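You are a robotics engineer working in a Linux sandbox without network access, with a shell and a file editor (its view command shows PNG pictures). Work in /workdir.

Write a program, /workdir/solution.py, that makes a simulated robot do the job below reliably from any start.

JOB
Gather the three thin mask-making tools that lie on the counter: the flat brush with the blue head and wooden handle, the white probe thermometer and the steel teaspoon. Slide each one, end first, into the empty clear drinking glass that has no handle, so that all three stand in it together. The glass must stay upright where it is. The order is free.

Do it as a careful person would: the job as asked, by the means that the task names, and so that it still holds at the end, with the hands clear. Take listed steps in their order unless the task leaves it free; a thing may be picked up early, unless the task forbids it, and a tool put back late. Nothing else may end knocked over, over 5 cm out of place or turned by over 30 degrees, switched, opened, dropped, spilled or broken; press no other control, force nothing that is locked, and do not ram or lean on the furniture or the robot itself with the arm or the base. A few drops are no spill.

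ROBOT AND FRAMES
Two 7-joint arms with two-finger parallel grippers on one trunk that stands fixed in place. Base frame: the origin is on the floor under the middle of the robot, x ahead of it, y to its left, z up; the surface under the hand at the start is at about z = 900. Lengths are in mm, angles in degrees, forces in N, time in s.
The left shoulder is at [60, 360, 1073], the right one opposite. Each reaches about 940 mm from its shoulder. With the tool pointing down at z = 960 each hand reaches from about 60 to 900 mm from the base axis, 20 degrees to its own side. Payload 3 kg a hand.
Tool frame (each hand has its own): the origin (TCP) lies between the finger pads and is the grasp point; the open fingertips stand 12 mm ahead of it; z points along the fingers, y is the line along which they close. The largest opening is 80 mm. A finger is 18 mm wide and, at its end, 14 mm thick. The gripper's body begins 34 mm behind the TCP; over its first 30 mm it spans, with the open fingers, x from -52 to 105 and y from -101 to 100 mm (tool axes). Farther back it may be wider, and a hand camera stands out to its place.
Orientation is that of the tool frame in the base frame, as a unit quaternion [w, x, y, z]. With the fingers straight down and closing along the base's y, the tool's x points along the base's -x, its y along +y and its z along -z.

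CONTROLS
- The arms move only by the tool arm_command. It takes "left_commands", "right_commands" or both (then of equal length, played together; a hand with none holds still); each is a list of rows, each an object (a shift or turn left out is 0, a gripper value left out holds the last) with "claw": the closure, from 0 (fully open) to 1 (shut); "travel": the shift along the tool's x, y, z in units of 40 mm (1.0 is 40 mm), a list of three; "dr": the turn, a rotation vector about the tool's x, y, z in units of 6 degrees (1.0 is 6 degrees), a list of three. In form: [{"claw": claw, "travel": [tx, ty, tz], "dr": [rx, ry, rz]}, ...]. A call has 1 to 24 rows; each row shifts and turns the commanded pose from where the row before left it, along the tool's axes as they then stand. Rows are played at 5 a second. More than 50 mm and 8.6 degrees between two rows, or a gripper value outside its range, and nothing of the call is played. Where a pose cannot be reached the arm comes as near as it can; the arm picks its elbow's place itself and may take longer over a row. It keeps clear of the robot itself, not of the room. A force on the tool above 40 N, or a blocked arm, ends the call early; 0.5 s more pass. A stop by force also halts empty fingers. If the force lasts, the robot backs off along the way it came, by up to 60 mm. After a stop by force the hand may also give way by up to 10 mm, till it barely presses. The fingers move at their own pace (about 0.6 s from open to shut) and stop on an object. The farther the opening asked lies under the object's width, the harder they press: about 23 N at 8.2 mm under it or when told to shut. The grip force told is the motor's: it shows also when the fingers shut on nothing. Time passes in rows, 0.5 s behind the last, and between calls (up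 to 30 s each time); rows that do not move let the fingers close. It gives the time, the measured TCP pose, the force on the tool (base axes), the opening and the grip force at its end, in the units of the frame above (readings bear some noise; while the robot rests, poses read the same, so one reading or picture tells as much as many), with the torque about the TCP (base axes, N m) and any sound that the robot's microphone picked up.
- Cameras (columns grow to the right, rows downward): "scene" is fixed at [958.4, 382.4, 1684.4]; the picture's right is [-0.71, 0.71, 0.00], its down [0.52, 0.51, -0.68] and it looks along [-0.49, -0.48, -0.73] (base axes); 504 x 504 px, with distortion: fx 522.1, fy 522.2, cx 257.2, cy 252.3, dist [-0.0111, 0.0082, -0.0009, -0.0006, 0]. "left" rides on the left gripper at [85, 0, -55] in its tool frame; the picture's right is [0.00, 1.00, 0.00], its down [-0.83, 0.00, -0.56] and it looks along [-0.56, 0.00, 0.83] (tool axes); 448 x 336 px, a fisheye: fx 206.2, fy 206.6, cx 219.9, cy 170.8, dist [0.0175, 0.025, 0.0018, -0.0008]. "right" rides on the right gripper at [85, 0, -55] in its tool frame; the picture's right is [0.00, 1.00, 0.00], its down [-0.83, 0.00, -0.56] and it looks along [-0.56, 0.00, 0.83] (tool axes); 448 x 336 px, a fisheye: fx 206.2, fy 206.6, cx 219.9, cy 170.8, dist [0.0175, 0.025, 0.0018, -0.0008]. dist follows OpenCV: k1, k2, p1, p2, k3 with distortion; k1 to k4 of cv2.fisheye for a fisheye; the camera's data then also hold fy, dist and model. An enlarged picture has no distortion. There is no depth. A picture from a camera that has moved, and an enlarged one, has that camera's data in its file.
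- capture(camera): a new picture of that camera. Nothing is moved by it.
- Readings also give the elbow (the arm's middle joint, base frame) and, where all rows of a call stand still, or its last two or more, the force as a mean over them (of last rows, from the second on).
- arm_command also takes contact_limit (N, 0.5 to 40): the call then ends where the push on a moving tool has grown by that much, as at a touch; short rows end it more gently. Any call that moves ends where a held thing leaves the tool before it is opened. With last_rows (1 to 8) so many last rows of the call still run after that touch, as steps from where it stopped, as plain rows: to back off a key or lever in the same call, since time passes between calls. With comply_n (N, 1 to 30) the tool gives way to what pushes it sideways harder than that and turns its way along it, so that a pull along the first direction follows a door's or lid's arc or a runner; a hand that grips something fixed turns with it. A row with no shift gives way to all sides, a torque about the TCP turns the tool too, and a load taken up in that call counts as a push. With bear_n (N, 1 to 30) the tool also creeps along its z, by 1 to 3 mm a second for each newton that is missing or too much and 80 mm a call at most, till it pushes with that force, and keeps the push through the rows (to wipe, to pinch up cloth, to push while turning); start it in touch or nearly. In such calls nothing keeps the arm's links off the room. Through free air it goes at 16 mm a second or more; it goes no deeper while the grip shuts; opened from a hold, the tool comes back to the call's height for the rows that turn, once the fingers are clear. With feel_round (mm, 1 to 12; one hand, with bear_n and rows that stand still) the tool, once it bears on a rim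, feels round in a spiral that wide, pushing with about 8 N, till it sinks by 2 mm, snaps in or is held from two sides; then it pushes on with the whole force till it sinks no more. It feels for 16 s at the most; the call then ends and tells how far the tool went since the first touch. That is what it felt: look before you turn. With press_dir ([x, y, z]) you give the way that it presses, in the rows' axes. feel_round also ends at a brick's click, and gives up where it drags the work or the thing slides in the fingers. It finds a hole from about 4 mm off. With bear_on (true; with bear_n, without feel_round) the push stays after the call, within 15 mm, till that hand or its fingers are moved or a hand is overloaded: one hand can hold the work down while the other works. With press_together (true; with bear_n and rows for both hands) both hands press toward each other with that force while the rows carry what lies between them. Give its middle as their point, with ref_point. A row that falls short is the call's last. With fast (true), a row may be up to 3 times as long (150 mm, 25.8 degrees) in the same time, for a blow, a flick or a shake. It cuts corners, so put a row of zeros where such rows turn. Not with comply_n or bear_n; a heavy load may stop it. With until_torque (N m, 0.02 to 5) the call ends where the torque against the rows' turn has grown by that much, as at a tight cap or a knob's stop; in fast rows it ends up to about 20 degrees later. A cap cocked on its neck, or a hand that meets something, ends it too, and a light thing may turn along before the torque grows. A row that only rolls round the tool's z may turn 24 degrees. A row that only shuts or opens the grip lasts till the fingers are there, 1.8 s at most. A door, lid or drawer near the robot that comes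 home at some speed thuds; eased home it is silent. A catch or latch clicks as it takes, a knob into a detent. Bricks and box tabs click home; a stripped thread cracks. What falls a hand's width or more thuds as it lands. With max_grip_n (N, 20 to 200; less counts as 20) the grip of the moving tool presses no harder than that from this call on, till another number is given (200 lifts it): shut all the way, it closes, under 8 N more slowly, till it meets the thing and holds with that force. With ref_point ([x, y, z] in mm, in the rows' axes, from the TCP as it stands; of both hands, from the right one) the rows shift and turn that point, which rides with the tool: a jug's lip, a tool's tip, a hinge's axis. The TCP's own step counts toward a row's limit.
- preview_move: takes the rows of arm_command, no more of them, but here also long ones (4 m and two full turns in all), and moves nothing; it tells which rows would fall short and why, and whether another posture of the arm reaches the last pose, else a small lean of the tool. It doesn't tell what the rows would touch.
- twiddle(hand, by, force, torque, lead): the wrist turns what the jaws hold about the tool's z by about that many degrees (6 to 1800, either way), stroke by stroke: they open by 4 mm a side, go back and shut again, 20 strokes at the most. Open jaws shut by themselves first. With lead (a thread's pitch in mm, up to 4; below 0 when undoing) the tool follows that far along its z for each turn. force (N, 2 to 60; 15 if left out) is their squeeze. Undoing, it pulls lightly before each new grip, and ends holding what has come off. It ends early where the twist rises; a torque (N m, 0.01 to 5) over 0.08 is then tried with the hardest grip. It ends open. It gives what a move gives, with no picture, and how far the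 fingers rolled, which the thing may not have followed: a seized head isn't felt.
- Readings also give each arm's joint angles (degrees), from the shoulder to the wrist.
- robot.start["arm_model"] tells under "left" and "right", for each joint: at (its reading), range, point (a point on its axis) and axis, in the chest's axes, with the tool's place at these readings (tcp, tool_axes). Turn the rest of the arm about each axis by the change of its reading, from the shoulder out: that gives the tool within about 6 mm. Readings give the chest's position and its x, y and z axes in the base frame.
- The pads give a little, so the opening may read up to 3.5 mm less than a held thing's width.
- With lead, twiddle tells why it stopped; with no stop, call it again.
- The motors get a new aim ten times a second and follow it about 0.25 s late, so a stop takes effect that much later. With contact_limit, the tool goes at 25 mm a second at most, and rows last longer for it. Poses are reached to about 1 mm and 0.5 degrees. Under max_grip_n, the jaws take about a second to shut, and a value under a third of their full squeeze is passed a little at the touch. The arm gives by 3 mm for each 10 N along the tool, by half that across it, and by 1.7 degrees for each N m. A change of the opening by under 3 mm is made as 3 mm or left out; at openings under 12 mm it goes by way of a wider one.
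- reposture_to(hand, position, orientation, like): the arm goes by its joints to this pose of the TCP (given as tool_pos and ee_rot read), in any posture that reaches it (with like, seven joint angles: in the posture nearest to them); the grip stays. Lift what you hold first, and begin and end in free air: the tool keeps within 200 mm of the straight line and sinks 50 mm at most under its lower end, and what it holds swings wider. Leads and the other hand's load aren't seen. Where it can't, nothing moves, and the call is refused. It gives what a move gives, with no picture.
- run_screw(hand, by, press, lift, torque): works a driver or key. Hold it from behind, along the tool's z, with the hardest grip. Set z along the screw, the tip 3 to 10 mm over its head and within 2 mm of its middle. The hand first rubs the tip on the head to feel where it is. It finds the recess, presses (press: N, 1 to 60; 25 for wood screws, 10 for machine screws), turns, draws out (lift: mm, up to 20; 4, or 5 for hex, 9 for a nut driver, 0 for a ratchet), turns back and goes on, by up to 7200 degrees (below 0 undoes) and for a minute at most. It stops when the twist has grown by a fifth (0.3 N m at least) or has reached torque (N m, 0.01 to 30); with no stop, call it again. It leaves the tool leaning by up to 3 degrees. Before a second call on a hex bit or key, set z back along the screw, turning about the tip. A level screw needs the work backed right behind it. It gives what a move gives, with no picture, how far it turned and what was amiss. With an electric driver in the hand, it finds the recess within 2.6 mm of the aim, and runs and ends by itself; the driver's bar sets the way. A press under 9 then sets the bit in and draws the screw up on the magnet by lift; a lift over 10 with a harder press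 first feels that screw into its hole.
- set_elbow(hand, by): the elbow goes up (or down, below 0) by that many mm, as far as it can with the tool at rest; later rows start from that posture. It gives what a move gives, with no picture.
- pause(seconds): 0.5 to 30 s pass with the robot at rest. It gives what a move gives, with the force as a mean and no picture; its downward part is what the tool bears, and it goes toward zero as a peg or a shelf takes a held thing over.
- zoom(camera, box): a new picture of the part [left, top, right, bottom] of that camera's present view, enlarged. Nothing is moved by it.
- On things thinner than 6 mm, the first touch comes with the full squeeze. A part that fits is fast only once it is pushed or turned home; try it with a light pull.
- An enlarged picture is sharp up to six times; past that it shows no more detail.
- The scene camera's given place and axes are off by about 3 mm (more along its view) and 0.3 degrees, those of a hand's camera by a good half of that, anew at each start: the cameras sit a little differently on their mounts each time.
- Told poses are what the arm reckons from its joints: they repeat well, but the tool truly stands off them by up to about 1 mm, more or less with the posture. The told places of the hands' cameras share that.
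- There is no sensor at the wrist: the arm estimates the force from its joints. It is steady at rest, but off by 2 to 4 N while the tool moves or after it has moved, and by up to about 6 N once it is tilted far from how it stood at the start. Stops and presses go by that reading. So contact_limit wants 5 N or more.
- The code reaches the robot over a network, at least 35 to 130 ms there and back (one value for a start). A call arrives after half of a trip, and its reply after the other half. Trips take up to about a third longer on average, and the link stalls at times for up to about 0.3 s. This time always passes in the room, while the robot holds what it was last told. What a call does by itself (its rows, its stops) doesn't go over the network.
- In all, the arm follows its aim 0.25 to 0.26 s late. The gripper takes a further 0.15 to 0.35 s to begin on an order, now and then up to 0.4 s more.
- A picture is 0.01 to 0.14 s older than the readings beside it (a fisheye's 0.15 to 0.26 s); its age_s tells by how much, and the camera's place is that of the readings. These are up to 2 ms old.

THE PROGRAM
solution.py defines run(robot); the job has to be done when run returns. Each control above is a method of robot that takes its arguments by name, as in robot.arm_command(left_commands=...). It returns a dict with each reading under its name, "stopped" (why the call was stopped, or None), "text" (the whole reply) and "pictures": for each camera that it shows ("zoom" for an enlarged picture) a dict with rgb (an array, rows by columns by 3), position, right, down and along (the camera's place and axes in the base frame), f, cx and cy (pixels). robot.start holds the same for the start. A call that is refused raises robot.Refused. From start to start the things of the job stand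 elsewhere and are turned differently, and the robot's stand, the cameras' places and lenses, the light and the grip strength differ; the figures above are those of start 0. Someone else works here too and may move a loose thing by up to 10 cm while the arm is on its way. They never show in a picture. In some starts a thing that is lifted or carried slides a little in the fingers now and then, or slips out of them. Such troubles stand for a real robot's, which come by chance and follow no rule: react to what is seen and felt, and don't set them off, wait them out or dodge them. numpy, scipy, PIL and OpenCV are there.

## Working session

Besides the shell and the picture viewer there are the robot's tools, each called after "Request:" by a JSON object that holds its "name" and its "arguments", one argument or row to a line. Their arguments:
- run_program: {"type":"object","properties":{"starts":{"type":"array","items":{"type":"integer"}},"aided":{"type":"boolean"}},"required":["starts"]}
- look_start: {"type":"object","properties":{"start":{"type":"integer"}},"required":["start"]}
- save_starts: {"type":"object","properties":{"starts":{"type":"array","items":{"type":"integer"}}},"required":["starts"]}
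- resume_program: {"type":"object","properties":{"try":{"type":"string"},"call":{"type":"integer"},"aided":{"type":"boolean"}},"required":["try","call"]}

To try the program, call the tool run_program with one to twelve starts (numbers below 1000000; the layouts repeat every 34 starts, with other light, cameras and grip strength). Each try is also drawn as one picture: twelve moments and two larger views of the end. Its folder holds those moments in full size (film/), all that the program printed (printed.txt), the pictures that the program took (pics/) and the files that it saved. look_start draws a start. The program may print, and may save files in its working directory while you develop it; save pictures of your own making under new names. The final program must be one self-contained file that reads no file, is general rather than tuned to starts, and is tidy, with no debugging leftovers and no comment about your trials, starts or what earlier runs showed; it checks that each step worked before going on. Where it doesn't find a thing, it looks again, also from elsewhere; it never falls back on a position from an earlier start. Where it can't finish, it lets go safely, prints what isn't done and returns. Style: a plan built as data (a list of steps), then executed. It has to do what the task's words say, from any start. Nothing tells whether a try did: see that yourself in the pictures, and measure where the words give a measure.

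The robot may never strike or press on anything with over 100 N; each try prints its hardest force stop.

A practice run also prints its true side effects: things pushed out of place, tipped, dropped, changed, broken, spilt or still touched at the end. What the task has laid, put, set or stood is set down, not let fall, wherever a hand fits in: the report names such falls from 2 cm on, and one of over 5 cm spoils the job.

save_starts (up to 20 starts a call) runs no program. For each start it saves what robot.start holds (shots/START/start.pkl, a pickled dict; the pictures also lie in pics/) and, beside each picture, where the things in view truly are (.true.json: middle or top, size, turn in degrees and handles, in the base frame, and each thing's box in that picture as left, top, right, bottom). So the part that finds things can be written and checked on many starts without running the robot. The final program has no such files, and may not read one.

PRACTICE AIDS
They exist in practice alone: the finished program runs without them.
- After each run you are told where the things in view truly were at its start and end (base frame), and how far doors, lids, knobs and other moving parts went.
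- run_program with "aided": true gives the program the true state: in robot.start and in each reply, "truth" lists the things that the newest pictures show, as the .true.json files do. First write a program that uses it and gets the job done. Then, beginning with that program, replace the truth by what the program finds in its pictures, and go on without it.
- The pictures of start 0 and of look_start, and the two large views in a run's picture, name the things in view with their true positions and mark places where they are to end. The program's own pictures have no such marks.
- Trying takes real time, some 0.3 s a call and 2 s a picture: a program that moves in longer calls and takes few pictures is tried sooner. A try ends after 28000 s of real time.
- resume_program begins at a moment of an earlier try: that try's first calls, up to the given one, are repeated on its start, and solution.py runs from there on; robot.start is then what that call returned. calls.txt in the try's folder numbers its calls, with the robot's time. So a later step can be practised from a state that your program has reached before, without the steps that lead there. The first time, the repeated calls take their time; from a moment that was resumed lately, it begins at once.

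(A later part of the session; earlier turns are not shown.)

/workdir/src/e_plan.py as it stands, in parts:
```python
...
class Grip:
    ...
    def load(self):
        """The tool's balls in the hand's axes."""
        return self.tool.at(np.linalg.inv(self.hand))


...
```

```bash
cd /workdir; cat src/e_plan.py src/f_body.py
```

```text
# ---------------------------------------------------------------- planning grips and ways

HOVER = 70.0
FINGER_ROOM = 9.0
TIP_CLEARANCE = 1.5
UNFIT = 1e6


def shortfall(value, least, ample, weight):
    """A cost that sets in under an ample value and rules out anything under the least."""
    return np.where(value < least, UNFIT, weight * np.clip((ample - value) / (ample - least), 0, 1) ** 2)


@dataclass
class Grip:
    side: str
    tool: Tool
    x: float            # where along the tool
    end: int            # the end that goes into the glass
    hand: np.ndarray    # the hand's pose in the tool's axes
    cost: float

    @property
    def width(self):
        return self.tool.width(self.x)

    @property
    def opening(self):
        return self.width + 2 * FINGER_ROOM

    @property
    def load(self):
        """The tool's balls in the hand's axes."""
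        return self.tool.at(np.linalg.inv(self.hand))


def grips_of(tool, side, holds):
    """The ways to pinch a lying tool: camera ahead or behind, fingers upright or slanted toward the leading end."""
    slants = [(1, slant) for slant in (-12, 0, 10, 20, 30)] + [(-1, slant) for slant in (-12, 0, 10, 20)]
    for (x, end, cost), (camera, slant), roll, skew in product(holds, slants, tool.rolls, tool.skews):
        rotation = about("z", skew) @ about("x", roll) @ about("y", -end * slant) @ about("z", 180 * (camera * end > 0)) @ DOWN
        tips = np.array(list(product((-9, 9), np.array([-1, 1]) * (tool.width(x) / 2 + FINGER_ROOM + 14), [12])))
        height = TIP_CLEARANCE - (tips @ rotation.T)[:, 2].min()
        middle = tool.spine(np.array(x))
        hand = pose(rotation, middle + rotation[:, 2] * (height - middle[2]) / rotation[2, 2])
        yield Grip(side, tool, x, end, hand, cost + abs(slant) / 12 + abs(roll) / 2 + abs(skew) / 2)


def stands_of(tool, end):
    """Poses of a tool with this end on the glass's floor, leaning toward +x, and how much lean each lacks."""
    leans, feet = np.arange(0, 40, 2.0), np.arange(0, 30, 1.5)
    found = []
    for spin, aside in product(range(0, 360, 30), (-14, -7, 0, 7, 14)):
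        rotation = about("y", leans) @ about("z", spin) @ about("y", 90 * end)
        poses = pose(rotation[:, None], np.stack([-feet, np.full_like(feet, aside), 0 * feet], -1) - (rotation @ tool.tip(end))[:, None])
        cover = tool.at(poses)
        lift = GLASS_FLOOR - (cover[..., 2] - cover[..., 3]).min(-1)
        poses[..., 2, 3] += lift
        cover[..., 2] += lift[..., None]
        fits = wall_gap(cover) >= 3
        most = np.nonzero(fits.any(1))[0].max(initial=-1)
        found += [(poses[i, np.nonzero(fits[i])[0][-1]], leans[i]) for i in (most, most - 3, most - 7) if i >= 0 and fits[i].any()]
    leans = np.array([lean for _, lean in found])
    return np.array([at for at, _ in found]), leans.max() - leans


def slides_to(tool, end, stands):
    """Ways of a tool from over the glass's mouth down to these stands, from the middle of the glass's foot."""
    tip = place(stands, tool.tip(end)[None])[:, 0]
    axis = -end * stands[:, :3, 0]
    lean = np.degrees(np.arccos(np.clip(axis[:, 2], -1, 1)))
    rotation = turn(unit(np.cross(axis, UP)) * np.minimum(lean, 7)[:, None]) @ stands[:, :3, :3]
    near = tip * [0.8, 0.8, 1] + 10 * UP
    over = tip - unit(axis * [1, 1, 0]) * np.einsum("ni,ni->n", tip, unit(axis * [1, 1, 0]))[:, None]
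    over = (over + 12 * axis) * [0.8, 0.8, 0] + (GLASS_HEIGHT + 22) * UP
    tips = over[:, None] + np.linspace(0, 1, 8)[:, None] * (near - over)[:, None]
    down = pose(rotation[:, None], tips - (rotation @ tool.tip(end))[:, None])
    return np.concatenate([down, stands[:, None]], 1)


class Planner:
    """Chooses grips, stands and ways that keep clear of everything known and of the joints' ends."""

    def __init__(self, start, world):
        self.arms = {side: ArmModel(start, side) for side in SIDES}
        self.world = world
        self.stands = {}
        self.barred = []        # tools and stands that they could not be slid down to

    def arm_cost(self, side, followed, obstacles, least_slack=5):
        joints, miss = followed
        arm = self.arms[side]
        links = arm.links(joints[:, ::2])
        gap = np.minimum(ball_gap(links, obstacles), (links[..., 2] - links[..., 3]).min(-1) - TOP).min(-1)
        return (shortfall(arm.slack(joints).min(1), least_slack, 30, 8) + shortfall(gap, 5, 40, 4) + UNFIT * (miss > 1))

    def pick_costs(self, grips, lies):
        """What it costs to come down on a tool that lies so with each grip; all are of one hand."""
        obstacles = self.world.obstacles(grips[0].side, grips[0].tool)
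        hands = lies @ np.array([grip.hand for grip in grips])
        ways = np.stack([backed(hands, distance) for distance in (HOVER, HOVER / 2, 0)], 1)
        gaps = np.array([hand_gap(way, grip.opening, obstacles).min() for way, grip in zip(ways, grips)])
        return (shortfall(gaps, 6, 25, 10) + shortfall(hand_height(hands), 12, 20, 1)
                + self.arm_cost(grips[0].side, self.arms[grips[0].side].reach(ways), obstacles))

    def picks(self, tool, lies, holds):
        """The grips that can take a tool that lies so, the best first."""
        grips = []
        for side in SIDES:
            options = list(grips_of(tool, side, holds))
            for grip, cost in zip(options, self.pick_costs(options, lies)):
                grip.cost += cost
            grips += [grip for grip in options if grip.cost < UNFIT]
        return sorted(grips, key=lambda grip: grip.cost)

    def slides(self, tool, end):
        """Ways of a tool into the glass that pass what is in it and round it, with their costs."""
        if (tool.name, end) not in self.stands:
            stands, lacking = stands_of(tool, end)
            ways = slides_to(tool, end, stands)
            costs = lacking / 3 + shortfall(wall_gap(tool.at(ways[:, :-1])).min(1), 4, 10, 3)
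            self.stands[tool.name, end] = ways[costs < UNFIT], costs[costs < UNFIT]
        ways, costs = self.stands[tool.name, end]
        headings = np.arange(0, 360, 15.0)
        ways = (pose(about("z", headings), self.world.glass)[:, None, None] @ ways).reshape(-1, *ways.shape[1:])
        costs = np.tile(costs, len(headings))
        final = tool.at(ways[:, -1])
        costs = costs + shortfall(ball_gap(final, self.world.clutter), 8, 30, 6)
        costs = costs + self.hindrance(tool, place(ways[:, -1], tool.tip(-end)[None])[:, 0])
        for failed, stand in self.barred:
            if failed is tool:
                costs = costs + shortfall(length(final[..., :3] - tool.at(stand)[:, :3]).mean(-1), 5, 30, 12)
        if self.world.standing:
            inmates = np.concatenate([TOOLS[name].at(at) for name, at in self.world.standing.items()])
            gap = ball_gap(final, inmates)
            for step in range(ways.shape[1] - 1):
                hopeful = gap > -1
                gap[hopeful] = np.minimum(gap[hopeful], ball_gap(tool.at(ways[hopeful, step]), inmates))
            costs = costs + shortfall(gap, -1, 12, 25)
        return ways[costs < UNFIT], costs[costs < UNFIT]

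    def hindrance(self, tool, tops):
        """How much a standing tool's top would be in the way of fetching the others."""
        cost = np.zeros(len(tops))
        outward = tops - self.world.glass
        stature = np.clip((outward[:, 2] - 110) / 50, 0, 1)
        for name, lies in self.world.lying.items():
            if name != tool.name:
                cost += shortfall(length((tops - lies[:3, 3])[:, :2]), 0, 200, 12)
                shoulder = min((arm.shoulder for arm in self.arms.values()), key=lambda point: length(point - lies[:3, 3]))
                cost += 4 * np.maximum(0, np.cos(np.radians(heading(outward) - heading(shoulder - self.world.glass))))
        return cost * stature

    def insertions(self, grip, slides, limit=120):
        """Those of these slides that the hand can make with this grip, with their costs, the best first."""
        ways, costs = slides
        hands = ways[:, -1] @ grip.hand
        arm, obstacles = self.arms[grip.side], self.world.obstacles(grip.side, grip.tool)
        tilt = np.degrees(np.arccos(np.clip(-hands[:, 2, 2], -1, 1)))
        wrist = hands[:, :3, 3] - 217 * hands[:, :3, 2] - arm.shoulder
        costs = (costs + shortfall(-tilt, -95, -45, 8) + shortfall(-length(wrist), -800, -680, 6)
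                 + shortfall(hand_height(hands), 15, 40, 4))
        order = np.argsort(costs)[:12 * limit]
        order = order[costs[order] < UNFIT]
        costs = costs[order] + shortfall(hand_gap(hands[order], grip.opening, obstacles), 6, 25, 10)
        best = np.argsort(costs)[:limit]
        best = best[costs[best] < UNFIT]
        if len(best) == 0:
            return []
        ways, costs = ways[order[best]] @ grip.hand, costs[best]
        away = np.stack([backed(ways[:, -1], distance) for distance in (20, 45)], 1)
        gap = np.minimum(hand_gap(ways[:, :-1:2], grip.width, obstacles).min(1), hand_gap(away, grip.opening, obstacles).min(1))
        costs = costs + shortfall(gap, 6, 20, 4)
        costs = costs + self.arm_cost(grip.side, arm.reach(np.concatenate([ways[:, ::4], away[:, 1:]], 1)), obstacles)
        return [(costs[i], ways[i] @ np.linalg.inv(grip.hand)) for i in np.argsort(costs) if costs[i] < UNFIT]

    def best_grip(self, tool, lies):
        """The grip that takes a tool best from where it lies into the glass, with the whole cost in it; or None."""
        slides, best = {}, None
        for grip in self.picks(tool, lies, tool.holds)[:40]:
            if best and grip.cost >= best.cost:
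                break
            if grip.end not in slides:
                slides[grip.end] = self.slides(tool, grip.end)
            for cost, _ in self.insertions(grip, slides[grip.end])[:1]:
                grip.cost += cost
                best = grip if best is None or grip.cost < best.cost else best
        return best

    def shifting_grip(self, tool, lies):
        """The best grip for moving a tool to another place on the counter, or None."""
        holds = [(x, end, 0) for x, end, cost in tool.holds if cost < 10] + [(x, end, 6) for x in tool.shifts for end in (1, -1)]
        return next((grip for grip in self.picks(tool, lies, holds)[:10] if self.rests(grip)), None)

    def rests(self, grip):
        """Free places on the counter where the held tool can be laid: the best one for each way that it may point."""
        arm, obstacles = self.arms[grip.side], self.world.obstacles(grip.side, grip.tool)
        spots = np.array(list(product(self.world.edge + np.arange(60, 270, 40), np.arange(-450, 451, 50), [TOP])), float)
        found = []
        for yaw in range(0, 360, 30):
            places = pose(about("z", yaw), spots)
            cover, apart = grip.tool.at(places), length(spots - self.world.glass)
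            costs = (shortfall(ball_gap(cover, obstacles), 30, 59, 6) + shortfall(apart, 150, 260, 12)
                     + shortfall(cover[..., 0].min(-1) - self.world.edge, 20, 70, 6)
                     + shortfall(hand_gap(places @ grip.hand, grip.opening, obstacles), 15, 50, 6)
                     + (apart + length(spots - arm.shoulder)) / 60)
            order = np.argsort(costs)[:12]
            ways = np.stack([shifted(places[order] @ grip.hand, height * UP) for height in (HOVER, 0)], 1)
            costs = costs[order] + self.arm_cost(grip.side, arm.reach(ways), obstacles)
            found.append((costs.min(), places[order[costs.argmin()]]))
        return sorted((rest for rest in found if rest[0] < UNFIT), key=lambda rest: rest[0])

    def best_rests(self, grip):
        """Places to lay the held tool, those first from which it goes best into the glass."""
        def whole_cost(rest):
            again = self.best_grip(grip.tool, rest[1])
            return rest[0] + (again.cost if again else UNFIT)

        return [lies for _, lies in sorted(self.rests(grip)[:6], key=whole_cost)]

    def transit(self, side, joints, first, last, opening, obstacles, load=None):
        """The best way through free air between two poses of a hand, or None."""
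        arm = self.arms[side]
        inward = unit((arm.shoulder - (first[:3, 3] + last[:3, 3]) / 2) * [1, 1, 0])
        ways, costs = [], []
        for rise, pull, lap in product((0, 50, 110, 180), (0, -70, 90, 200), (0, -1, 1)):
            level = max(first[2, 3], last[2, 3]) + rise
            begin = shifted(first, UP * min(level - first[2, 3], 1.5 * rise))
            end = shifted(last, UP * min(level - last[2, 3], rise))
            shares = np.arange(1, 25) / 24
            across = shifted(between(begin, end, shares, lap), np.sin(np.pi * shares)[:, None] * pull * inward)
            short = np.arange(1, 5) / 4
            ways.append(np.concatenate([between(first, begin, short), across, between(end, last, short)]))
            costs.append(rise / 40 + abs(pull) / 60 + 3 * abs(lap))
        ways, costs = np.array(ways), np.array(costs)
        ends = np.array([first, last])

        def clear(gaps, gaps_at_ends, ample):
            """Clearance is asked for as soon as the hand is away from the ends of its way."""
            away = length(ways[:, :, None, :3, 3] - ends[:, :3, 3]).clip(0, 90) / 90
            wanted = (np.minimum(gaps_at_ends, ample) * (1 - away) + ample * away).min(-1)
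            return shortfall((gaps - wanted).min(1), -0.65 * ample, 0, 10) + UNFIT * (gaps.min(1) < min(3, gaps_at_ends.min() - 1))

        costs += clear(hand_gap(ways, opening, obstacles), hand_gap(ends, opening, obstacles), 40)
        costs += clear(hand_height(ways), hand_height(ends), 60)
        if load is not None:
            carried, at_ends = (balls(place(hands, load[:, :3]), load[:, 3]) for hands in (ways, ends))
            costs += clear(ball_gap(carried, obstacles), ball_gap(at_ends, obstacles), 30)
            costs += clear(carried[..., 2].min(-1) - TOP, at_ends[..., 2].min(-1) - TOP, 40)
            costs += np.clip(self.world.edge + 80 - carried[..., 0].mean(-1), 0, None).mean(1) / 5
        costs += self.arm_cost(side, arm.follow(joints, ways), obstacles, min(2, arm.slack(joints) - 1))
        return ways[costs.argmin()] if costs.min() < UNFIT else None


# ---------------------------------------------------------------- the robot's controls

class Body:
    """The robot's controls, in poses."""

    def __init__(self, robot):
        self.robot = robot
        self.reading = dict(robot.start)

    def call(self, control, **arguments):
        try:
            reply = getattr(self.robot, control)(**arguments)
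        except self.robot.Refused as refusal:
            raise Trouble(f"{control} was refused: {refusal}") from refusal
        self.reading.update(reply)
        return reply

    def hand(self, side):
        w, x, y, z = self.reading[f"{side}_ee_rot"]
        return pose(Rotation.from_quat([x, y, z, w]).as_matrix(), self.reading[f"{side}_tool_pos"])

    def joints(self, side):
        return np.array(self.reading[f"{side}_joint angles"], float)

    def opening(self, side):
        return self.reading[f"{side}_gripper_width"]

    def move(self, side, way, step=35.0, angle=7.0, **options):
        """Take the hand through these poses at an even pace; tells why it stopped early, if it did."""
        way = refined(np.concatenate([self.hand(side)[None], np.reshape(way, (-1, 4, 4))]), step / 8, angle / 8)
        steps = np.linalg.inv(way[:-1]) @ way[1:]
        progress = np.cumsum(np.maximum(length(steps[:, :3, 3]) / step, length(turn_of(steps[:, :3, :3])) / angle))
        count = int(np.ceil(progress[-1] + 0.01))
        marks = np.searchsorted(progress, np.arange(1, count) / count * progress[-1]) + 1
        way = way[[0, *marks, -1]]
        for first in range(0, count, 24):
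            part = np.concatenate([self.hand(side)[None], way[first + 1:first + 25]])
            rows = [{"travel": (row[:3, 3] / 40).tolist(), "dr": (turn_of(row[:3, :3]) / 6).tolist()}
                    for row in np.linalg.inv(part[:-1]) @ part[1:]]
            stopped = self.call("arm_command", **{f"{side}_commands": rows}, **options)["stopped"]
            if stopped:
                return stopped
            off = np.linalg.inv(self.hand(side)) @ part[-1]
            if length(off[:3, 3]) > 8 or length(turn_of(off[:3, :3])) > 4:
                return "the arm fell short"
        return None

    def open_to(self, side, width):
        self.call("arm_command", **{f"{side}_commands": [{"claw": float(np.clip(1 - width / 80, 0, 1))}]})


    def reposture(self, side, goal, joints):
        x, y, z, w = Rotation.from_matrix(goal[:3, :3]).as_quat().tolist()
        self.call("reposture_to", hand=side, position=goal[:3, 3].tolist(), orientation=[w, x, y, z], like=joints.tolist())
```

```bash
cd /workdir; cat src/g_job.py; cat dev/fake_eyes.py dev/truthlib.py dev/wrap.py dev/mk_aided.sh dev/vis.py
```

```text
# ---------------------------------------------------------------- the steps

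STANDOFF = 30.0
ROUNDS = 14
LOOKOUTS = [((450, 260, 1350), (860, 260, TOP)), ((520, 560, 1350), (860, 400, TOP)), ((620, 190, 1380), (900, 230, TOP))]


class Job:
    """The steps of the job. Each checks its outcome, and raises Trouble where that is amiss."""

    def __init__(self, robot):
        self.body = Body(robot)
        self.world = World()
        self.planner = Planner(robot.start, self.world)
        self.eyes = Eyes(Cameras(self.body, self.planner.arms), self.world)
        self.grip = None                # how the tool in the hand is held
        self.slide = None               # its way into the glass
        self.balks = 0                  # how often it has failed to go in with this grip
        self.setbacks = Counter()       # tool's name: how often it has given trouble

    # -- moving

    def must(self, stopped):
        if stopped:
            raise Trouble(stopped)

    def note_arms(self):
        for side in SIDES:
            self.world.idle_arm[other(side)] = self.planner.arms[side].cover(self.body.joints(side))

    def holds(self, side):
        return self.grip is not None and self.grip.side == side

    def way_to(self, side, goal, tool=None):
        self.note_arms()
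        return self.planner.transit(side, self.body.joints(side), self.body.hand(side), goal, self.body.opening(side),
                                    self.world.obstacles(side, tool), self.grip.load if self.holds(side) else None)

    def follow(self, side, way):
        self.must(self.body.move(side, way, *((25, 6) if self.holds(side) else (35, 7))))

    def travel(self, side, goal, tool=None):
        if not within(self.body.hand(side), goal, 3, 1.5):
            way = self.way_to(side, goal, tool)
            if way is None:
                raise Trouble(f"no free way for the {side} hand")
            self.follow(side, way)

    def stand_by(self, side, goal):
        """Bring an empty hand to a pose high over the counter, with the arm in an easy posture."""
        arm, hand = self.planner.arms[side], self.body.hand(side)
        if not within(hand, goal, 3, 1.5):
            way = self.way_to(side, goal)
            self.follow(side, shifted(hand, (goal[2, 3] - hand[2, 3]) * UP) if way is None else way)
        easy = arm.reach(goal[None, None])[0][0, -1]
        if np.abs(self.body.joints(side) - easy).max() > 45:
            self.body.reposture(side, goal, easy)
        if self.body.opening(side) < 70:
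            self.body.open_to(side, 80)

    def post(self, side):
        """Where a hand waits and watches the glass."""
        x, y, _ = self.world.glass
        return aimed(np.array([np.clip(x - 200, 430, 600), y + 420 * SIDES[side], 1330]), self.world.glass + 140 * UP)

    def wait_at_post(self, side):
        if not within(self.body.hand(side), self.post(side), 25, 5) or self.body.opening(side) < 70:
            self.stand_by(side, self.post(side))

    def lowest_first(self):
        return sorted(SIDES, key=lambda side: self.body.hand(side)[2, 3])

    # -- looking

    def survey(self):
        """Find the glass, the tools and all that stands round them, from other places too if need be."""
        self.eyes.forget()
        for lookout, target in LOOKOUTS:
            for side in self.lowest_first():
                mirror = np.array([1, SIDES[side], 1])
                self.stand_by(side, aimed(lookout * mirror, target * mirror))
            self.eyes.survey()
            if self.world.glass is not None and len({**self.world.lying, **self.world.standing}) == len(TOOLS):
                break
        if self.world.glass is None:
            raise Trouble("the glass is not to be seen")
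        self.inspect_glass()

    def inspect_glass(self):
        for side in self.lowest_first():
            self.wait_at_post(side)
        self.eyes.inspect_glass()
        self.note_arms()

    def check_hold(self):
        """Make sure that the tool is still in the fingers, and see how it sits there."""
        if self.body.opening(self.grip.side) < 1.5:
            raise Trouble(f"the {self.grip.tool.name} has slipped out")
        self.eyes.look_at_held(self.grip)

    # -- handling

    def straddle(self, grip):
        """Bring the open fingers down round the tool; tells whether it then lies between them."""
        side, tool = grip.side, grip.tool
        planned = self.world.lying[tool.name]
        self.wait_at_post(other(side))
        self.body.open_to(side, grip.opening)
        self.travel(side, backed(planned @ grip.hand, HOVER), tool)
        lies = self.eyes.look_again(tool, side)
        if not within(lies, planned, 9, 6):
            return False
        hand = lies @ grip.hand
        self.must(self.body.move(side, [backed(hand, 40), backed(hand, 20)], step=20))
        self.body.move(side, [hand, shifted(hand, -7 * UP)], step=3, contact_limit=6)
        counter = self.body.hand(side)[2, 3] - hand[2, 3] + TIP_CLEARANCE
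        if counter < 4:
            self.must(self.body.move(side, shifted(hand, max(counter, -3) * UP)))
            if within(self.eyes.look_again(tool, side) @ grip.hand, hand, 5, 5):
                return True
        self.must(self.body.move(side, backed(hand, HOVER), step=15))
        self.eyes.look_again(tool, side)
        return False

    def pinch(self, tool, choose):
        """Take a tool off the counter with the grip that choose gives for where it lies."""
        for _ in range(4):
            grip = choose(tool, self.world.lying[tool.name])
            if grip is None:
                raise Trouble(f"no grip suits the {tool.name} where it lies")
            if self.straddle(grip):
                break
        else:
            raise Trouble(f"the fingers do not get round the {tool.name}")
        self.body.open_to(grip.side, 0)
        if not 0.5 * grip.width < self.body.opening(grip.side) < grip.width + 4:
            raise Trouble(f"the fingers did not shut on the {tool.name}")
        self.grip, self.balks = grip, 0
        del self.world.lying[tool.name]
        self.must(self.body.move(grip.side, shifted(self.body.hand(grip.side), 45 * UP), step=12))
        self.check_hold()

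    def release(self):
        """Open the fingers and draw them back."""
        side, hand = self.grip.side, self.body.hand(self.grip.side)
        self.body.open_to(side, self.grip.opening)
        self.grip = None
        self.must(self.body.move(side, backed(hand, 45), step=8))
        self.must(self.body.move(side, backed(hand, HOVER), step=15))

    def take(self, tool):
        self.pinch(tool, self.planner.best_grip)

    def take_to_move(self, tool):
        self.pinch(tool, self.planner.shifting_grip)

    def lay_down(self, tool):
        """Lay the held tool on a free part of the counter, where it is good to take."""
        side = self.grip.side
        for lies in self.planner.best_rests(self.grip):
            way = self.way_to(side, shifted(lies @ self.grip.hand, HOVER * UP), tool)
            if way is not None:
                break
        else:
            raise Trouble(f"there is no free place for the {tool.name}")
        self.follow(side, way)
        self.check_hold()
        hand = lies @ self.grip.hand
        self.must(self.body.move(side, [shifted(hand, HOVER * UP), shifted(hand, 25 * UP)], step=12, angle=4))
        self.body.move(side, shifted(hand, -10 * UP), step=3, contact_limit=6)
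        self.world.lying[tool.name] = lies
        self.release()
        self.eyes.look_again(tool, side)

    def bring(self, tool):
        """Carry the tool over the glass's mouth, and look at both there."""
        grip, side = self.grip, self.grip.side
        self.balks += 1
        for _ in range(5):
            ways, costs = self.planner.slides(tool, grip.end)
            near = within(shifted(ways[:, 0] @ grip.hand, STANDOFF * UP), self.body.hand(side), 30, 12)
            for _, self.slide in self.planner.insertions(grip, (ways, costs + 6 * ~near))[:8]:
                over = shifted(self.slide[0] @ grip.hand, STANDOFF * UP)
                if within(over, self.body.hand(side), 30, 12):
                    return
                way = self.way_to(side, over, tool)
                if way is not None:
                    break
            else:
                raise Trouble(f"no way takes the {tool.name} into the glass as it is held")
            self.follow(side, way)
            self.check_hold()
        raise Trouble(f"the {tool.name} does not stay put in the fingers")

    def slide_in(self, tool):
        """Slide the tool down till its end is felt on the glass's floor; draw it out again if it is held up."""
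        side, way = self.grip.side, self.slide @ self.grip.hand
        over = shifted(way[0], STANDOFF * UP)
        self.must(self.body.move(side, [over, way[0]], step=12, angle=4))
        self.body.move(side, [*way[1:], shifted(way[-1], -6 * UP)], step=5, angle=2, contact_limit=6)
        self.body.call("pause", seconds=0.5)
        height = self.body.hand(side)[2, 3]
        if self.body.opening(side) < 1.5:
            raise Trouble(f"the {tool.name} has slipped out")
        if height > way[-1, 2, 3] + 12:
            self.planner.barred.append((tool, self.slide[-1]))
            self.must(self.body.move(side, [*way[way[:, 2, 3] > height][::-1], over], step=8, angle=3))
            raise Trouble(f"the {tool.name} was held up on its way into the glass")

    def let_go(self, tool):
        self.world.standing[tool.name] = self.body.hand(self.grip.side) @ np.linalg.inv(self.grip.hand)
        self.release()

    def confirm(self, tool):
        expected = set(self.world.standing)
        self.inspect_glass()
        missing = expected - set(self.world.standing)
        if missing:
            raise Trouble(f"the {' and the '.join(missing)} cannot be seen to stand in the glass")

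    def recover(self):
        """After trouble: feel whether the tool is still held, and draw empty hands back from what they were at."""
        self.body.call("pause", seconds=1)
        if self.grip and self.body.opening(self.grip.side) < 1.5:
            self.grip = None
        for side in SIDES:
            hand = self.body.hand(side)
            if self.holds(side) or hand[2, 3] > TOP + 260:
                continue
            self.body.open_to(side, max(self.body.opening(side), 45))
            self.body.move(side, backed(hand, HOVER), step=12)


def make_plan(job):
    """The steps that are left, as pairs of a step and the tool that it is for."""
    insert = [Job.bring, Job.slide_in, Job.let_go, Job.confirm]
    plan = []
    if job.grip:
        afresh = [Job.lay_down, Job.take] if job.balks >= 2 else []
        plan += [(step, job.grip.tool) for step in afresh + insert]
    waiting = [tool for tool in TOOLS.values() if tool.name in job.world.lying]
    for tool in sorted(waiting, key=lambda tool: job.setbacks[tool.name] // 3):
        awkward = not plan and job.planner.best_grip(tool, job.world.lying[tool.name]) is None
        move_first = [Job.take_to_move, Job.lay_down] if awkward else []
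        plan += [(step, tool) for step in move_first + [Job.take] + insert]
    return plan


def run(robot):
    job = Job(robot)
    for _ in range(ROUNDS):
        tool = None
        try:
            if job.grip:
                job.check_hold()
            else:
                job.survey()
            for step, tool in make_plan(job):
                step(job, tool)
            if len(job.world.standing) == len(TOOLS):
                print("Done: all three tools stand in the glass.")
                return
        except Trouble as trouble:
            print(f"Trouble: {trouble}")
            job.setbacks[tool and tool.name] += 1
            job.recover()
    print("Not done:", ", ".join(name for name in TOOLS if name not in job.world.standing))
class View:
    def __init__(self,camera,picture,shape): self.camera,self.picture,self.shape=camera,picture,shape
def true_pose(t,near=None):
    """pose of a tool from its truth entry; near: a pose to settle the signs"""
    L,W,H=t['size']; ext=t['foot_top_z'][1]-t['foot_top_z'][0]; zz=np.cos(np.radians(t['tilt']))
    if t['centre'][2]<915 and ext<28: return pose(about('z',t['yaw']),[*t['centre'][:2],TOP])
    sn=np.sin(np.radians(t['tilt'])); a=np.linspace(0,sn,400); b=np.sqrt(np.maximum(sn*sn-a*a,0))
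    err=np.abs(L*a+W*b+H*zz-ext); best=None
    for i in np.nonzero(err<=max(err.min(),0.7))[0][::2]:
        for sx,sy,sz in product((1,-1),repeat=3):
            el=np.degrees(np.arcsin(a[i]*sx)); R=about('z',t['yaw'])@about('y',-el)@about('x',np.degrees(np.arctan2(sy*b[i],sz*zz)))
            P=pose(R,np.array(t['centre'])-R[:,2]*H/2)
            if callable(near): c=near(P)
            else: c=length(turn_of(near[:3,:3].T@R))
            if best is None or c<best[0]: best=(c,P)
    return best[1]
class Eyes:
    def __init__(self,cameras,world):
        self.cam,self.world=cameras,world; self.body=cameras.body; self.n=0; self.T={}; self.ends={}
        self.T0={t['name']:t for t in self.body.robot.start['truth']}
        self.s=[k for k,v in GL.items() if v==self.T0['tumbler']['centre'][:2]][0]
    def log(self,kind,views,**ctx):
        T={}
        for c in ('scene',):
            pass
        self.T.update({t['name']:t for t in self.body.reading['truth']})
        for v in views: self.T.update(v.truth)
        pickle.dump(dict(kind=kind,views=[(v.camera,v.picture,v.shape) for v in views],truth=dict(self.T),world=dict(vars(self.world)),joints={sd:self.body.joints(sd) for sd in SIDES},**ctx),open(f'log{self.n:02d}_{kind}.pkl','wb')); self.n+=1
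        return self.T
    def glass(self,T):
        g=np.array([*T['tumbler']['centre'][:2],TOP])
        if self.world.glass is not None and length(g-self.world.glass)>1.5: print('  GLASS MOVED',g-self.world.glass)
        self.world.glass=g
    def sort(self,T,lying):
        w=self.world
        for n,tool in TOOLS.items():
            t=T[n]; inglass=length(np.array(t['centre'][:2])-w.glass[:2])<50 and t['centre'][2]>940
            if inglass:
                e=self.ends.get(n,tool.holds[0][1]); w.standing[n]=true_pose(t,lambda P:place(P,tool.tip(e)[None])[0,2]); w.lying.pop(n,None)
                print('  in glass',n[:5],np.array(t['centre'])-w.glass,t['foot_top_z'])
            else:
                w.standing.pop(n,None)
                if lying and t['centre'][2]>890: w.lying[n]=true_pose(t,np.eye(4))
    def forget(self): pass
    def survey(self):
        T=self.log('survey',self.cam.views(('scene',),[(740,y,TOP+30) for y in (-360,0,360)],290)+[v for sd,k in SIDES.items() for v in self.cam.views((sd,),[(730,k*y,TOP+30) for y in (-70,200,470)],270)])
        w=self.world; self.glass(T); w.clutter=true_clutter(*OFFS[self.s]); w.edge=np.array([535.+OFFS[self.s][0],0]); w.lying={}
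        self.sort(T,True)
    def inspect_glass(self):
        T=self.log('glass',self.cam.views(('scene','left','right'),[self.world.glass+90*UP],150)); self.glass(T); self.sort(T,False)
    def look_again(self,tool,side):
        old=self.world.lying[tool.name]
        T=self.log('hover',self.cam.views((side,),[old[:3,3]],190),tool=tool.name,side=side)
        if tool.name not in [t['name'] for t in self.body.reading['truth']]: self.body.call('capture',camera='scene'); self.T.update({t['name']:t for t in self.body.reading['truth']})
        new=true_pose(T[tool.name],old); self.world.lying[tool.name]=new
        if length(new[:3,3]-old[:3,3])>2: print('  TOOL MOVED',tool.name,new[:3,3]-old[:3,3],T[tool.name]['yaw'])
        return new
    def look_at_held(self,grip):
        hand=self.body.hand(grip.side); at=hand@np.linalg.inv(grip.hand); tool=grip.tool; self.ends[tool.name]=grip.end
        over=length((at[:3,3]-self.world.glass)[:2])<80 and at[2,3]>1020
        centre=at[:3,3]-60*UP*over
        views=self.cam.views(('scene',other(grip.side)),[centre],190 if over else 140)+self.cam.views((grip.side,),[at[:3,3]],300)
        T=self.log('held',views,tool=tool.name,side=grip.side,grip=(grip.x,grip.end,grip.hand),hand=hand)
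        t=T[tool.name]; d=at[:3,:3].T@(np.array(t['centre'])-place(at,np.array([[0,0,t['size'][2]/2]]))[0])
        print('  held',tool.name[:5],describe(grip),'d',d.round(0),'dtilt',round(t['tilt']-np.degrees(np.arccos(abs(at[2,2])))),'dyaw',round(wrapped(t['yaw']-heading(at[:3,0]))),'w',self.body.opening(grip.side))
        if length(d)>3: grip.hand=np.linalg.inv(true_pose(t,at))@hand
        self.glass(T)
_shoot=Cameras.shoot
def shoot(self,*a):
    v=_shoot(self,*a)
    if v is not None: v.truth={t['name']:t for t in self.body.reading.get('truth',[])}
    return v
Cameras.shoot=shoot
import json,pickle,time
def truth_of(s):
    T={}
    for c in ['scene','left','right']:
        for t in json.load(open(f'/workdir/shots/{s}/pics/000_{c}.true.json'))['things']: T.setdefault(t['name'],t)
    return T
# room offset (dx,dy) of each layout, relative to start 0
def true_clutter(dx,dy):
    jug=np.array([981+dx,-172+dy,0.]); out=[]
    for z in (950,990,1030,1070): out.append([*jug[:2],z,60])
    out+=list(balls(circle(62,24,1118)+jug,6.))
    h=np.array([np.cos(np.radians(165)),np.sin(np.radians(165)),0])
    for r,z in [(70,1100),(85,1100),(100,1095),(100,1075),(100,1055),(100,1035),(95,1015),(80,1000)]: out.append([*(jug+h*r)[:2],z,12])
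    lid=np.array([855+dx,250+dy,0.])
    out+=list(balls(circle(55,16,910)+lid,14.)); out.append([*lid[:2],925,24])
    for y in np.arange(-900,-270,30): out.append([960+dx+0.1*(-394-y)*0,y+dy,960,40])
    return np.array(out)
OFFS={0:(0, 0), 1:(0, 50), 2:(0, -50), 3:(-50, 0), 4:(0, 50), 5:(50, 0), 6:(0, 0), 7:(0, 50), 8:(0, 0), 9:(0, -50), 10:(50, 0), 11:(0, -50), 12:(0, 0), 13:(-50, 50), 14:(0, 0), 15:(50, 0), 16:(50, 50), 17:(0, -50), 18:(0, 50), 19:(0, -50), 20:(0, 0), 21:(0, 50), 22:(0, 50), 23:(0, 0), 24:(0, 0), 25:(0, 50), 26:(50, 50), 27:(50, 0), 28:(50, -50), 29:(0, 0), 30:(50, -50), 31:(50, -50), 32:(0, -50), 33:(0, 50)}
def true_world(s):
    T=truth_of(s); w=World()
    w.glass=np.array([*T['tumbler']['centre'][:2],TOP]); w.clutter=true_clutter(*OFFS[s%34]); w.edge=535.+OFFS[s%34][0]
    for n in TOOLS: w.lying[n]=pose(about('z',T[n]['yaw']),[*T[n]['centre'][:2],TOP])
    return w
def describe(g):
    z=g.hand[:3,2]; return f"{g.side[0]} x={g.x} end={g.end} cam={np.sign(g.hand[0,0]*g.end):.0f} slant={np.degrees(np.arcsin(z[0]*g.end)):.0f} roll={np.degrees(np.arcsin(z[1])):.0f} c={g.cost:.1f}"
GL={0: [790.0, -89.0], 1: [835.0, 110.0], 2: [626.0, -11.0], 3: [661.0, 182.0], 4: [746.0, 39.0], 5: [788.0, 76.0], 6: [792.0, 14.0], 7: [734.0, 118.0], 8: [655.0, 38.0], 9: [647.0, -23.0], 10: [878.0, -14.0], 11: [581.0, -35.0], 12: [657.0, 221.0], 13: [694.0, -76.0], 14: [786.0, -165.0], 15: [847.0, -32.0], 16: [701.0, 77.0], 17: [772.0, 55.0], 18: [679.0, 58.0], 19: [638.0, -34.0], 20: [698.0, 48.0], 21: [789.0, 58.0], 22: [763.0, 24.0], 23: [654.0, 50.0], 24: [820.0, 54.0], 25: [762.0, 21.0], 26: [848.0, 57.0], 27: [801.0, -1.0], 28: [714.0, -61.0], 29: [656.0, -11.0], 30: [857.0, -37.0], 31: [856.0, 13.0], 32: [793.0, -92.0], 33: [614.0, 101.0]}

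def true_pose(t,near=None):
    """pose of a tool from its truth entry; near: a pose to settle the signs"""
    L,W,H=t['size']; ext=t['foot_top_z'][1]-t['foot_top_z'][0]; zz=np.cos(np.radians(t['tilt']))
    if t['centre'][2]<915 and ext<28: return pose(about('z',t['yaw']),[*t['centre'][:2],TOP])
    sn=np.sin(np.radians(t['tilt'])); a=np.linspace(0,sn,400); b=np.sqrt(np.maximum(sn*sn-a*a,0))
    err=np.abs(L*a+W*b+H*zz-ext); best=None
    for i in np.nonzero(err<=max(err.min(),0.7))[0][::2]:
        for sx,sy,sz in product((1,-1),repeat=3):
            el=np.degrees(np.arcsin(a[i]*sx)); R=about('z',t['yaw'])@about('y',-el)@about('x',np.degrees(np.arctan2(sy*b[i],sz*zz)))
            P=pose(R,np.array(t['centre'])-R[:,2]*H/2)
            if callable(near): c=near(P)
            else: c=length(turn_of(near[:3,:3].T@R))
            if best is None or c<best[0]: best=(c,P)
    return best[1]
_run=run
def run(robot):
    import traceback
    try: _run(robot)
    except Exception: print(traceback.format_exc())
    print('\n'*3000)
cd /workdir; cat src/a_base.py src/b_things.py src/c_arm.py src/d1_camera.py src/e_plan.py src/f_body.py src/g_job.py dev/truthlib.py dev/fake_eyes.py dev/wrap.py > solution.py
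import sys,glob,pickle,time
src=''.join(open('/workdir/src/'+f).read() for f in sorted(__import__('os').listdir('/workdir/src')) if f.endswith('.py'))+open('/workdir/dev/truthlib.py').read()
exec(compile(src,'sol','exec'))
def load(f,target=None):
    d=pickle.load(open(f,'rb')); vs=[]
    for c,p,sh,*rest in d['views']:
        if rest: tg=rest[0]
        else:
            pos,al=np.array(p['position']),np.array(p['along'])
            if d['kind']=='survey': tg=pos+al*(TOP-pos[2])/min(al[2],-0.3)
            elif d['kind']=='glass': tg=d['world']['glass']+60*UP
            elif d['kind']=='hover': tg=d['world']['lying'][d['tool']][:3,3]
            else: tg=(d['hand']@np.linalg.inv(d['grip'][2]))[:3,3]
        vs.append(View(c,p,sh,tg))
    d['V']=vs; d['s']=int(f.split('start')[1].split('/')[0])%34; return d
def tpose(t): return pose(about('z',t['yaw']),[*t['centre'][:2],TOP])
def draw(v,items,size=None,mask=True,label=''):
    im=np.ascontiguousarray(v.picture['rgb'][...,::-1]).copy()
    if mask:
        m=cv2.resize(np.isfinite(v.hidden_beyond).astype(np.uint8),im.shape[1::-1],interpolation=0)
        cs,_=cv2.findContours(m,cv2.RETR_LIST,cv2.CHAIN_APPROX_SIMPLE); cv2.drawContours(im,cs,-1,(255,0,255),1)
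    for fig,P,col in items:
        eye=(v.picture['position']-P[:3,3])@P[:3,:3]; px=project(v.picture,place(P,fig.nodes(eye[None])[0]))
        for a,b in zip(*fig.links):
            if np.abs(px[[a,b]]).max()<2000: cv2.line(im,tuple(int(x*16) for x in px[a]),tuple(int(x*16) for x in px[b]),col,1,cv2.LINE_AA,4)
    if size: im=cv2.resize(im,(size,size),interpolation=cv2.INTER_AREA)
    cv2.putText(im,label,(3,14),0,0.45,(0,0,255),1)
    return im
def sheet(ims,cols,out='/workdir/dev/v.png'):
    ims=list(ims)
    while len(ims)%cols: ims.append(ims[0]*0)
    cv2.imwrite(out,np.vstack([np.hstack(ims[i:i+cols]) for i in range(0,len(ims),cols)]))
def edgeim(v,size):
    e=(v.edge_gaps==0).any(1); im=np.zeros(e.shape[1:]+(3,),np.uint8); im[e[0]]=(0,160,0); im[e[1]]=255
    for c,col in (('wood',(0,60,120)),('blue',(160,0,0)),('red',(0,0,255)),('steel',(70,70,70)),('yellow',(0,110,110))): im=np.maximum(im,(v.amount(c)[...,None]*col).astype(np.uint8))
    return cv2.resize(im,(size,size),interpolation=cv2.INTER_AREA)
```

```bash
cd /workdir; cat dev/t7.py dev/t8.py dev/t11.py dev/showlog.py; ls runs; ls runs/013_start7 runs/013_start7/pics | head -60; ls shots | head -50; cat shots/0/pics/000_scene.true.json | head -80
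```

```text
from vis import *
np.set_printoptions(precision=2,suppress=True,linewidth=200)
ims=[]
for f in sorted(glob.glob('/workdir/runs/013_start*/log00_survey.pkl')+glob.glob('/workdir/runs/009_start*/log00_survey.pkl'))[int(sys.argv[1])::2]:
    d=load(f); V=d['V']; T=d['truth']; dx,dy=OFFS[d['s']]; t0=time.time(); out=f[14:-11]
    e=find_edge(V); w=World(); E=Eyes(None,w); E.compare_cameras(V,np.array([*T['tumbler']['centre'][:2],TOP]))
    out+=f" glass {length(w.glass[:2]-T['tumbler']['centre'][:2]):.0f} err "+' '.join(f'{length(x):.0f}' for x in E.errors.values())
    for n,tool in TOOLS.items():
        P=find_lying(V,tool,(e+220,0),(260,620)); t=T[n]
        out+=f' | {n[:5]} '+(f"{length(P[:2,3]-t['centre'][:2]):.0f} {wrapped(heading(P[:3,0])-t['yaw']):.0f}")+f' q{quality(V,FIGURES[n],P):.2f} s{support(V,FIGURES[n],P[None],4)[0]:.2f}'
        # best wrong one
        import builtins; import vis; g=vars(vis); _p=g['peaks']; mk=place(tpose(t),np.array([[MARKS[n][1],0,0]]))[0,:2]
        def pk(v,pl,c,a):
            if pl.shape[1]==2: v=np.where(length(pl-mk)<45,-9,v)
            return _p(v,pl,c,a)
        g['peaks']=pk; P=find_lying(V,tool,(e+220,0),(260,620)); g['peaks']=_p
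        out+=f' X q{quality(V,FIGURES[n],P):.2f} s{support(V,FIGURES[n],P[None],4)[0]:.2f}'
        if tool is SPOON:
            v=max(V,key=lambda v:v.match(FIGURES[n],P[None],4)[0][0]); ims.append(draw(v,[(FIGURES[n],P,(0,0,255))],400,label=f[14:-11]))
    print(out,flush=True)
sheet(ims,4,f'/workdir/dev/v{sys.argv[1]}.png')
from vis import *
np.set_printoptions(precision=1,suppress=True,linewidth=200)
R={}
for f in sorted(glob.glob('/workdir/runs/013_start*/log*_hover.pkl')+glob.glob('/workdir/runs/009_start*/log*_hover.pkl'))[int(sys.argv[1])::2]:
    d=load(f); V=d['V']; n=d['tool']; t=d['truth'][n]; old=d['world']['lying'][n]; t0=time.time()
    P=find_lying(V,TOOLS[n],old[:2,3],(190,190),old); Tp=tpose(t); x=TOOLS[n].holds[0][0]
    e=(np.linalg.inv(Tp)@P@[x,0,0,1])[:2]-[x,0]; h=V[0].picture['position'][2]-TOP
    print(f[14:-10],n[:5],f'h{h:.0f} mv{length(Tp[:3,3]-old[:3,3]):.0f}',e,f"{wrapped(heading(P[:3,0])-t['yaw']):.1f} q4 {quality(V,FIGURES[n],P):.2f} q2 {quality(V,FIGURES[n],P,2):.2f} cov {agreement(V,FIGURES[n],P[None],4)[1,0]:.2f} t{time.time()-t0:.1f}")
from vis import *
np.set_printoptions(precision=0,suppress=True,linewidth=200)
def cen(P,t): return place(P,np.array([[0,0,t['size'][2]/2]]))[0]
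for run in sorted(glob.glob('/workdir/runs/013_start*')+glob.glob('/workdir/runs/009_start*'))[int(sys.argv[1])::2]:
    w=World(); E=Eyes(None,w); ends={}
    for f in sorted(glob.glob(run+'/log*_glass.pkl')+glob.glob(run+'/log*_held.pkl')):
        d=load(f); V=d['V']; T=d['truth']; g=np.array([*T['tumbler']['centre'][:2],TOP]); t0=time.time()
        if d['kind']=='glass':
            E.compare_cameras(V,g); out=f"{f[14:-10]} G {length(w.glass-g):.0f} q{quality(V,GLASS_FIGURE,pose(position=w.glass)):.2f}"
            for n,tool in TOOLS.items():
                t=T[n]; inn=t['centre'][2]>940; end=ends.get(n,tool.holds[0][1]); F=FIGURES[n]
                P=find_standing(V,tool,w.glass,end); Q=find_standing(V,tool,w.glass,-end) if inn else P
                if inn:
                    Tp=true_pose(t,P); out+=f" | {n[:5]} c{length(cen(P,t)-t['centre']):.0f} top{length(place(P,tool.tip(-end)[None])-place(Tp,tool.tip(-end)[None]))[0]:.0f} q{quality(V,F,P):.2f} r{quality(V,F,Q):.2f}"
                else: out+=f" | {n[:5]} -- q{quality(V,F,P):.2f}"
            print(out,f't{time.time()-t0:.0f}',flush=True)
        else:
            n=d['tool']; tool=TOOLS[n]; grip=Grip(d['side'],tool,*d['grip'],0); ends[n]=grip.end; t=T[n]
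            E.corrected([v for v in V if v.camera!=grip.side])
            P=find_held(V,grip,d['hand']); nom=d['hand']@np.linalg.inv(grip.hand); Tp=true_pose(t,P); tip=lambda P:place(P,tool.tip(grip.end)[None])[0]
            print(f"{f[14:-9]} H {n[:5]} {describe(grip)[:22]} c{length(cen(P,t)-t['centre']):.0f} (nom {length(cen(nom,t)-t['centre']):.0f}) tip",(tip(P)-tip(Tp))@d['hand'][:3,:3],f"q{quality(V,FIGURES[n],P):.2f}",' '.join(v.camera[0]+'%.2f/%.2f'%tuple(np.ravel(v.match(FIGURES[n],P[None],4))) for v in V),flush=True)
import sys,pickle,numpy as np,cv2
# usage: showlog.py out size cols files...
out,size,cols=sys.argv[1],int(sys.argv[2]),int(sys.argv[3]); ims=[]
for f in sys.argv[4:]:
    sel=None
    if ':' in f: f,sel=f.split(':'); sel=[int(x) for x in sel.split(',')]
    d=pickle.load(open(f,'rb'))
    for i,(c,p,sh) in enumerate(d['views']):
        if sel and i not in sel: continue
        im=cv2.resize(np.ascontiguousarray(p['rgb'][...,::-1]),(size,size),interpolation=cv2.INTER_AREA)
        cv2.putText(im,f"{f.split('start')[-1][:-4]} {i} {c}",(3,14),0,0.45,(0,0,255),1); ims.append(im)
while len(ims)%cols: ims.append(ims[0]*0)
cv2.imwrite(out,np.vstack([np.hstack(ims[i:i+cols]) for i in range(0,len(ims),cols)]))
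003_start0
004_start0
005_start4
006_start10
006_start21
007_start16
007_start18
008_start11
008_start13
008_start14
008_start16
008_start18
008_start23
008_start27
008_start9
009_start0
009_start1
009_start2
009_start3
009_start5
009_start6
010_start0
011_start0
012_start6
013_start10
013_start11
013_start13
013_start14
013_start16
013_start28
013_start7
013_start8
runs/013_start7:
calls.txt
film
film.png
log00_survey.pkl
log01_glass.pkl
log02_hover.pkl
log03_hover.pkl
log04_held.pkl
log05_held.pkl
log06_glass.pkl
log07_hover.pkl
log08_hover.pkl
log09_held.pkl
log10_held.pkl
log11_glass.pkl
log12_survey.pkl
log13_glass.pkl
log14_hover.pkl
log15_hover.pkl
log16_held.pkl
log17_held.pkl
log18_hover.pkl
log19_hover.pkl
log20_hover.pkl
log21_held.pkl
log22_held.pkl
log23_glass.pkl
pics
printed.txt
solution.py

runs/013_start7/pics:
000_left.json
000_left.png
000_right.json
000_right.png
000_scene.json
000_scene.png
003_zoom.json
003_zoom.png
004_zoom.json
004_zoom.png
005_zoom.json
005_zoom.png
006_zoom.json
006_zoom.png
007_zoom.json
007_zoom.png
008_zoom.json
008_zoom.png
009_zoom.json
009_zoom.png
010_zoom.json
010_zoom.png
011_zoom.json
011_zoom.png
015_zoom.json
015_zoom.png
016_zoom.json
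0
1
10
11
12
13
14
15
16
17
18
19
2
20
21
22
23
24
25
26
27
28
29
3
30
31
32
33
4
5
6
7
8
9
{"time_s": 0.0, "things": [{"name": "flat brush", "centre": [616.0, -39.0, 906.0], "size": [206.0, 36.0, 11.0], "yaw": -168.0, "tilt": 0, "foot_top_z": [900.0, 911.0], "handles": [[654.0, -31.0, 905.0]], "box": [188, 288, 265, 378]}, {"name": "tumbler", "centre": [790.0, -89.0, 946.0], "size": [80.0, 78.0, 92.0], "yaw": 34.0, "tilt": 0, "foot_top_z": [900.0, 992.0], "box": [94, 325, 151, 395]}, {"name": "probe thermometer", "centre": [618.0, -366.0, 907.0], "size": [196.0, 24.0, 15.0], "yaw": -28.0, "tilt": 0, "foot_top_z": [900.0, 915.0], "box": [72, 225, 167, 251]}, {"name": "teaspoon", "centre": [607.0, 169.0, 907.0], "size": [140.0, 29.0, 14.0], "yaw": 11.0, "tilt": 0, "foot_top_z": [900.0, 914.0], "handles": [[588.0, 165.0, 907.0]], "box": [292, 373, 339, 439]}]}
```

View /workdir/start0/pics/000_scene.png

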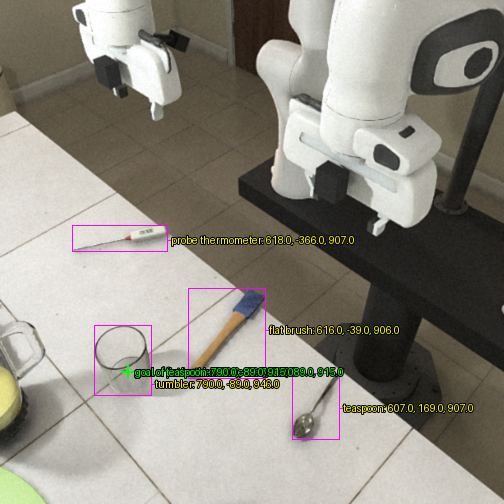

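```bash
cd /workdir; python3 dev/showlog.py dev/v.png 400 3 runs/013_start7/log00_survey.pkl; python3 - <<'E'
import pickle
d=pickle.load(open('/workdir/runs/013_start7/log00_survey.pkl','rb'))
print([(c,p['rgb'].shape,round(p['f'])) for c,p,s in d['views']]); print(d['truth'].keys())
E
```

```text
[('scene', (504, 504, 3), 803), ('scene', (504, 504, 3), 883), ('scene', (504, 504, 3), 1055), ('left', (448, 448, 3), 298), ('left', (448, 448, 3), 359), ('left', (448, 448, 3), 332), ('right', (448, 448, 3), 303), ('right', (448, 448, 3), 361), ('right', (448, 448, 3), 330)]
dict_keys(['flat brush', 'tumbler', 'probe thermometer', 'teaspoon'])
```

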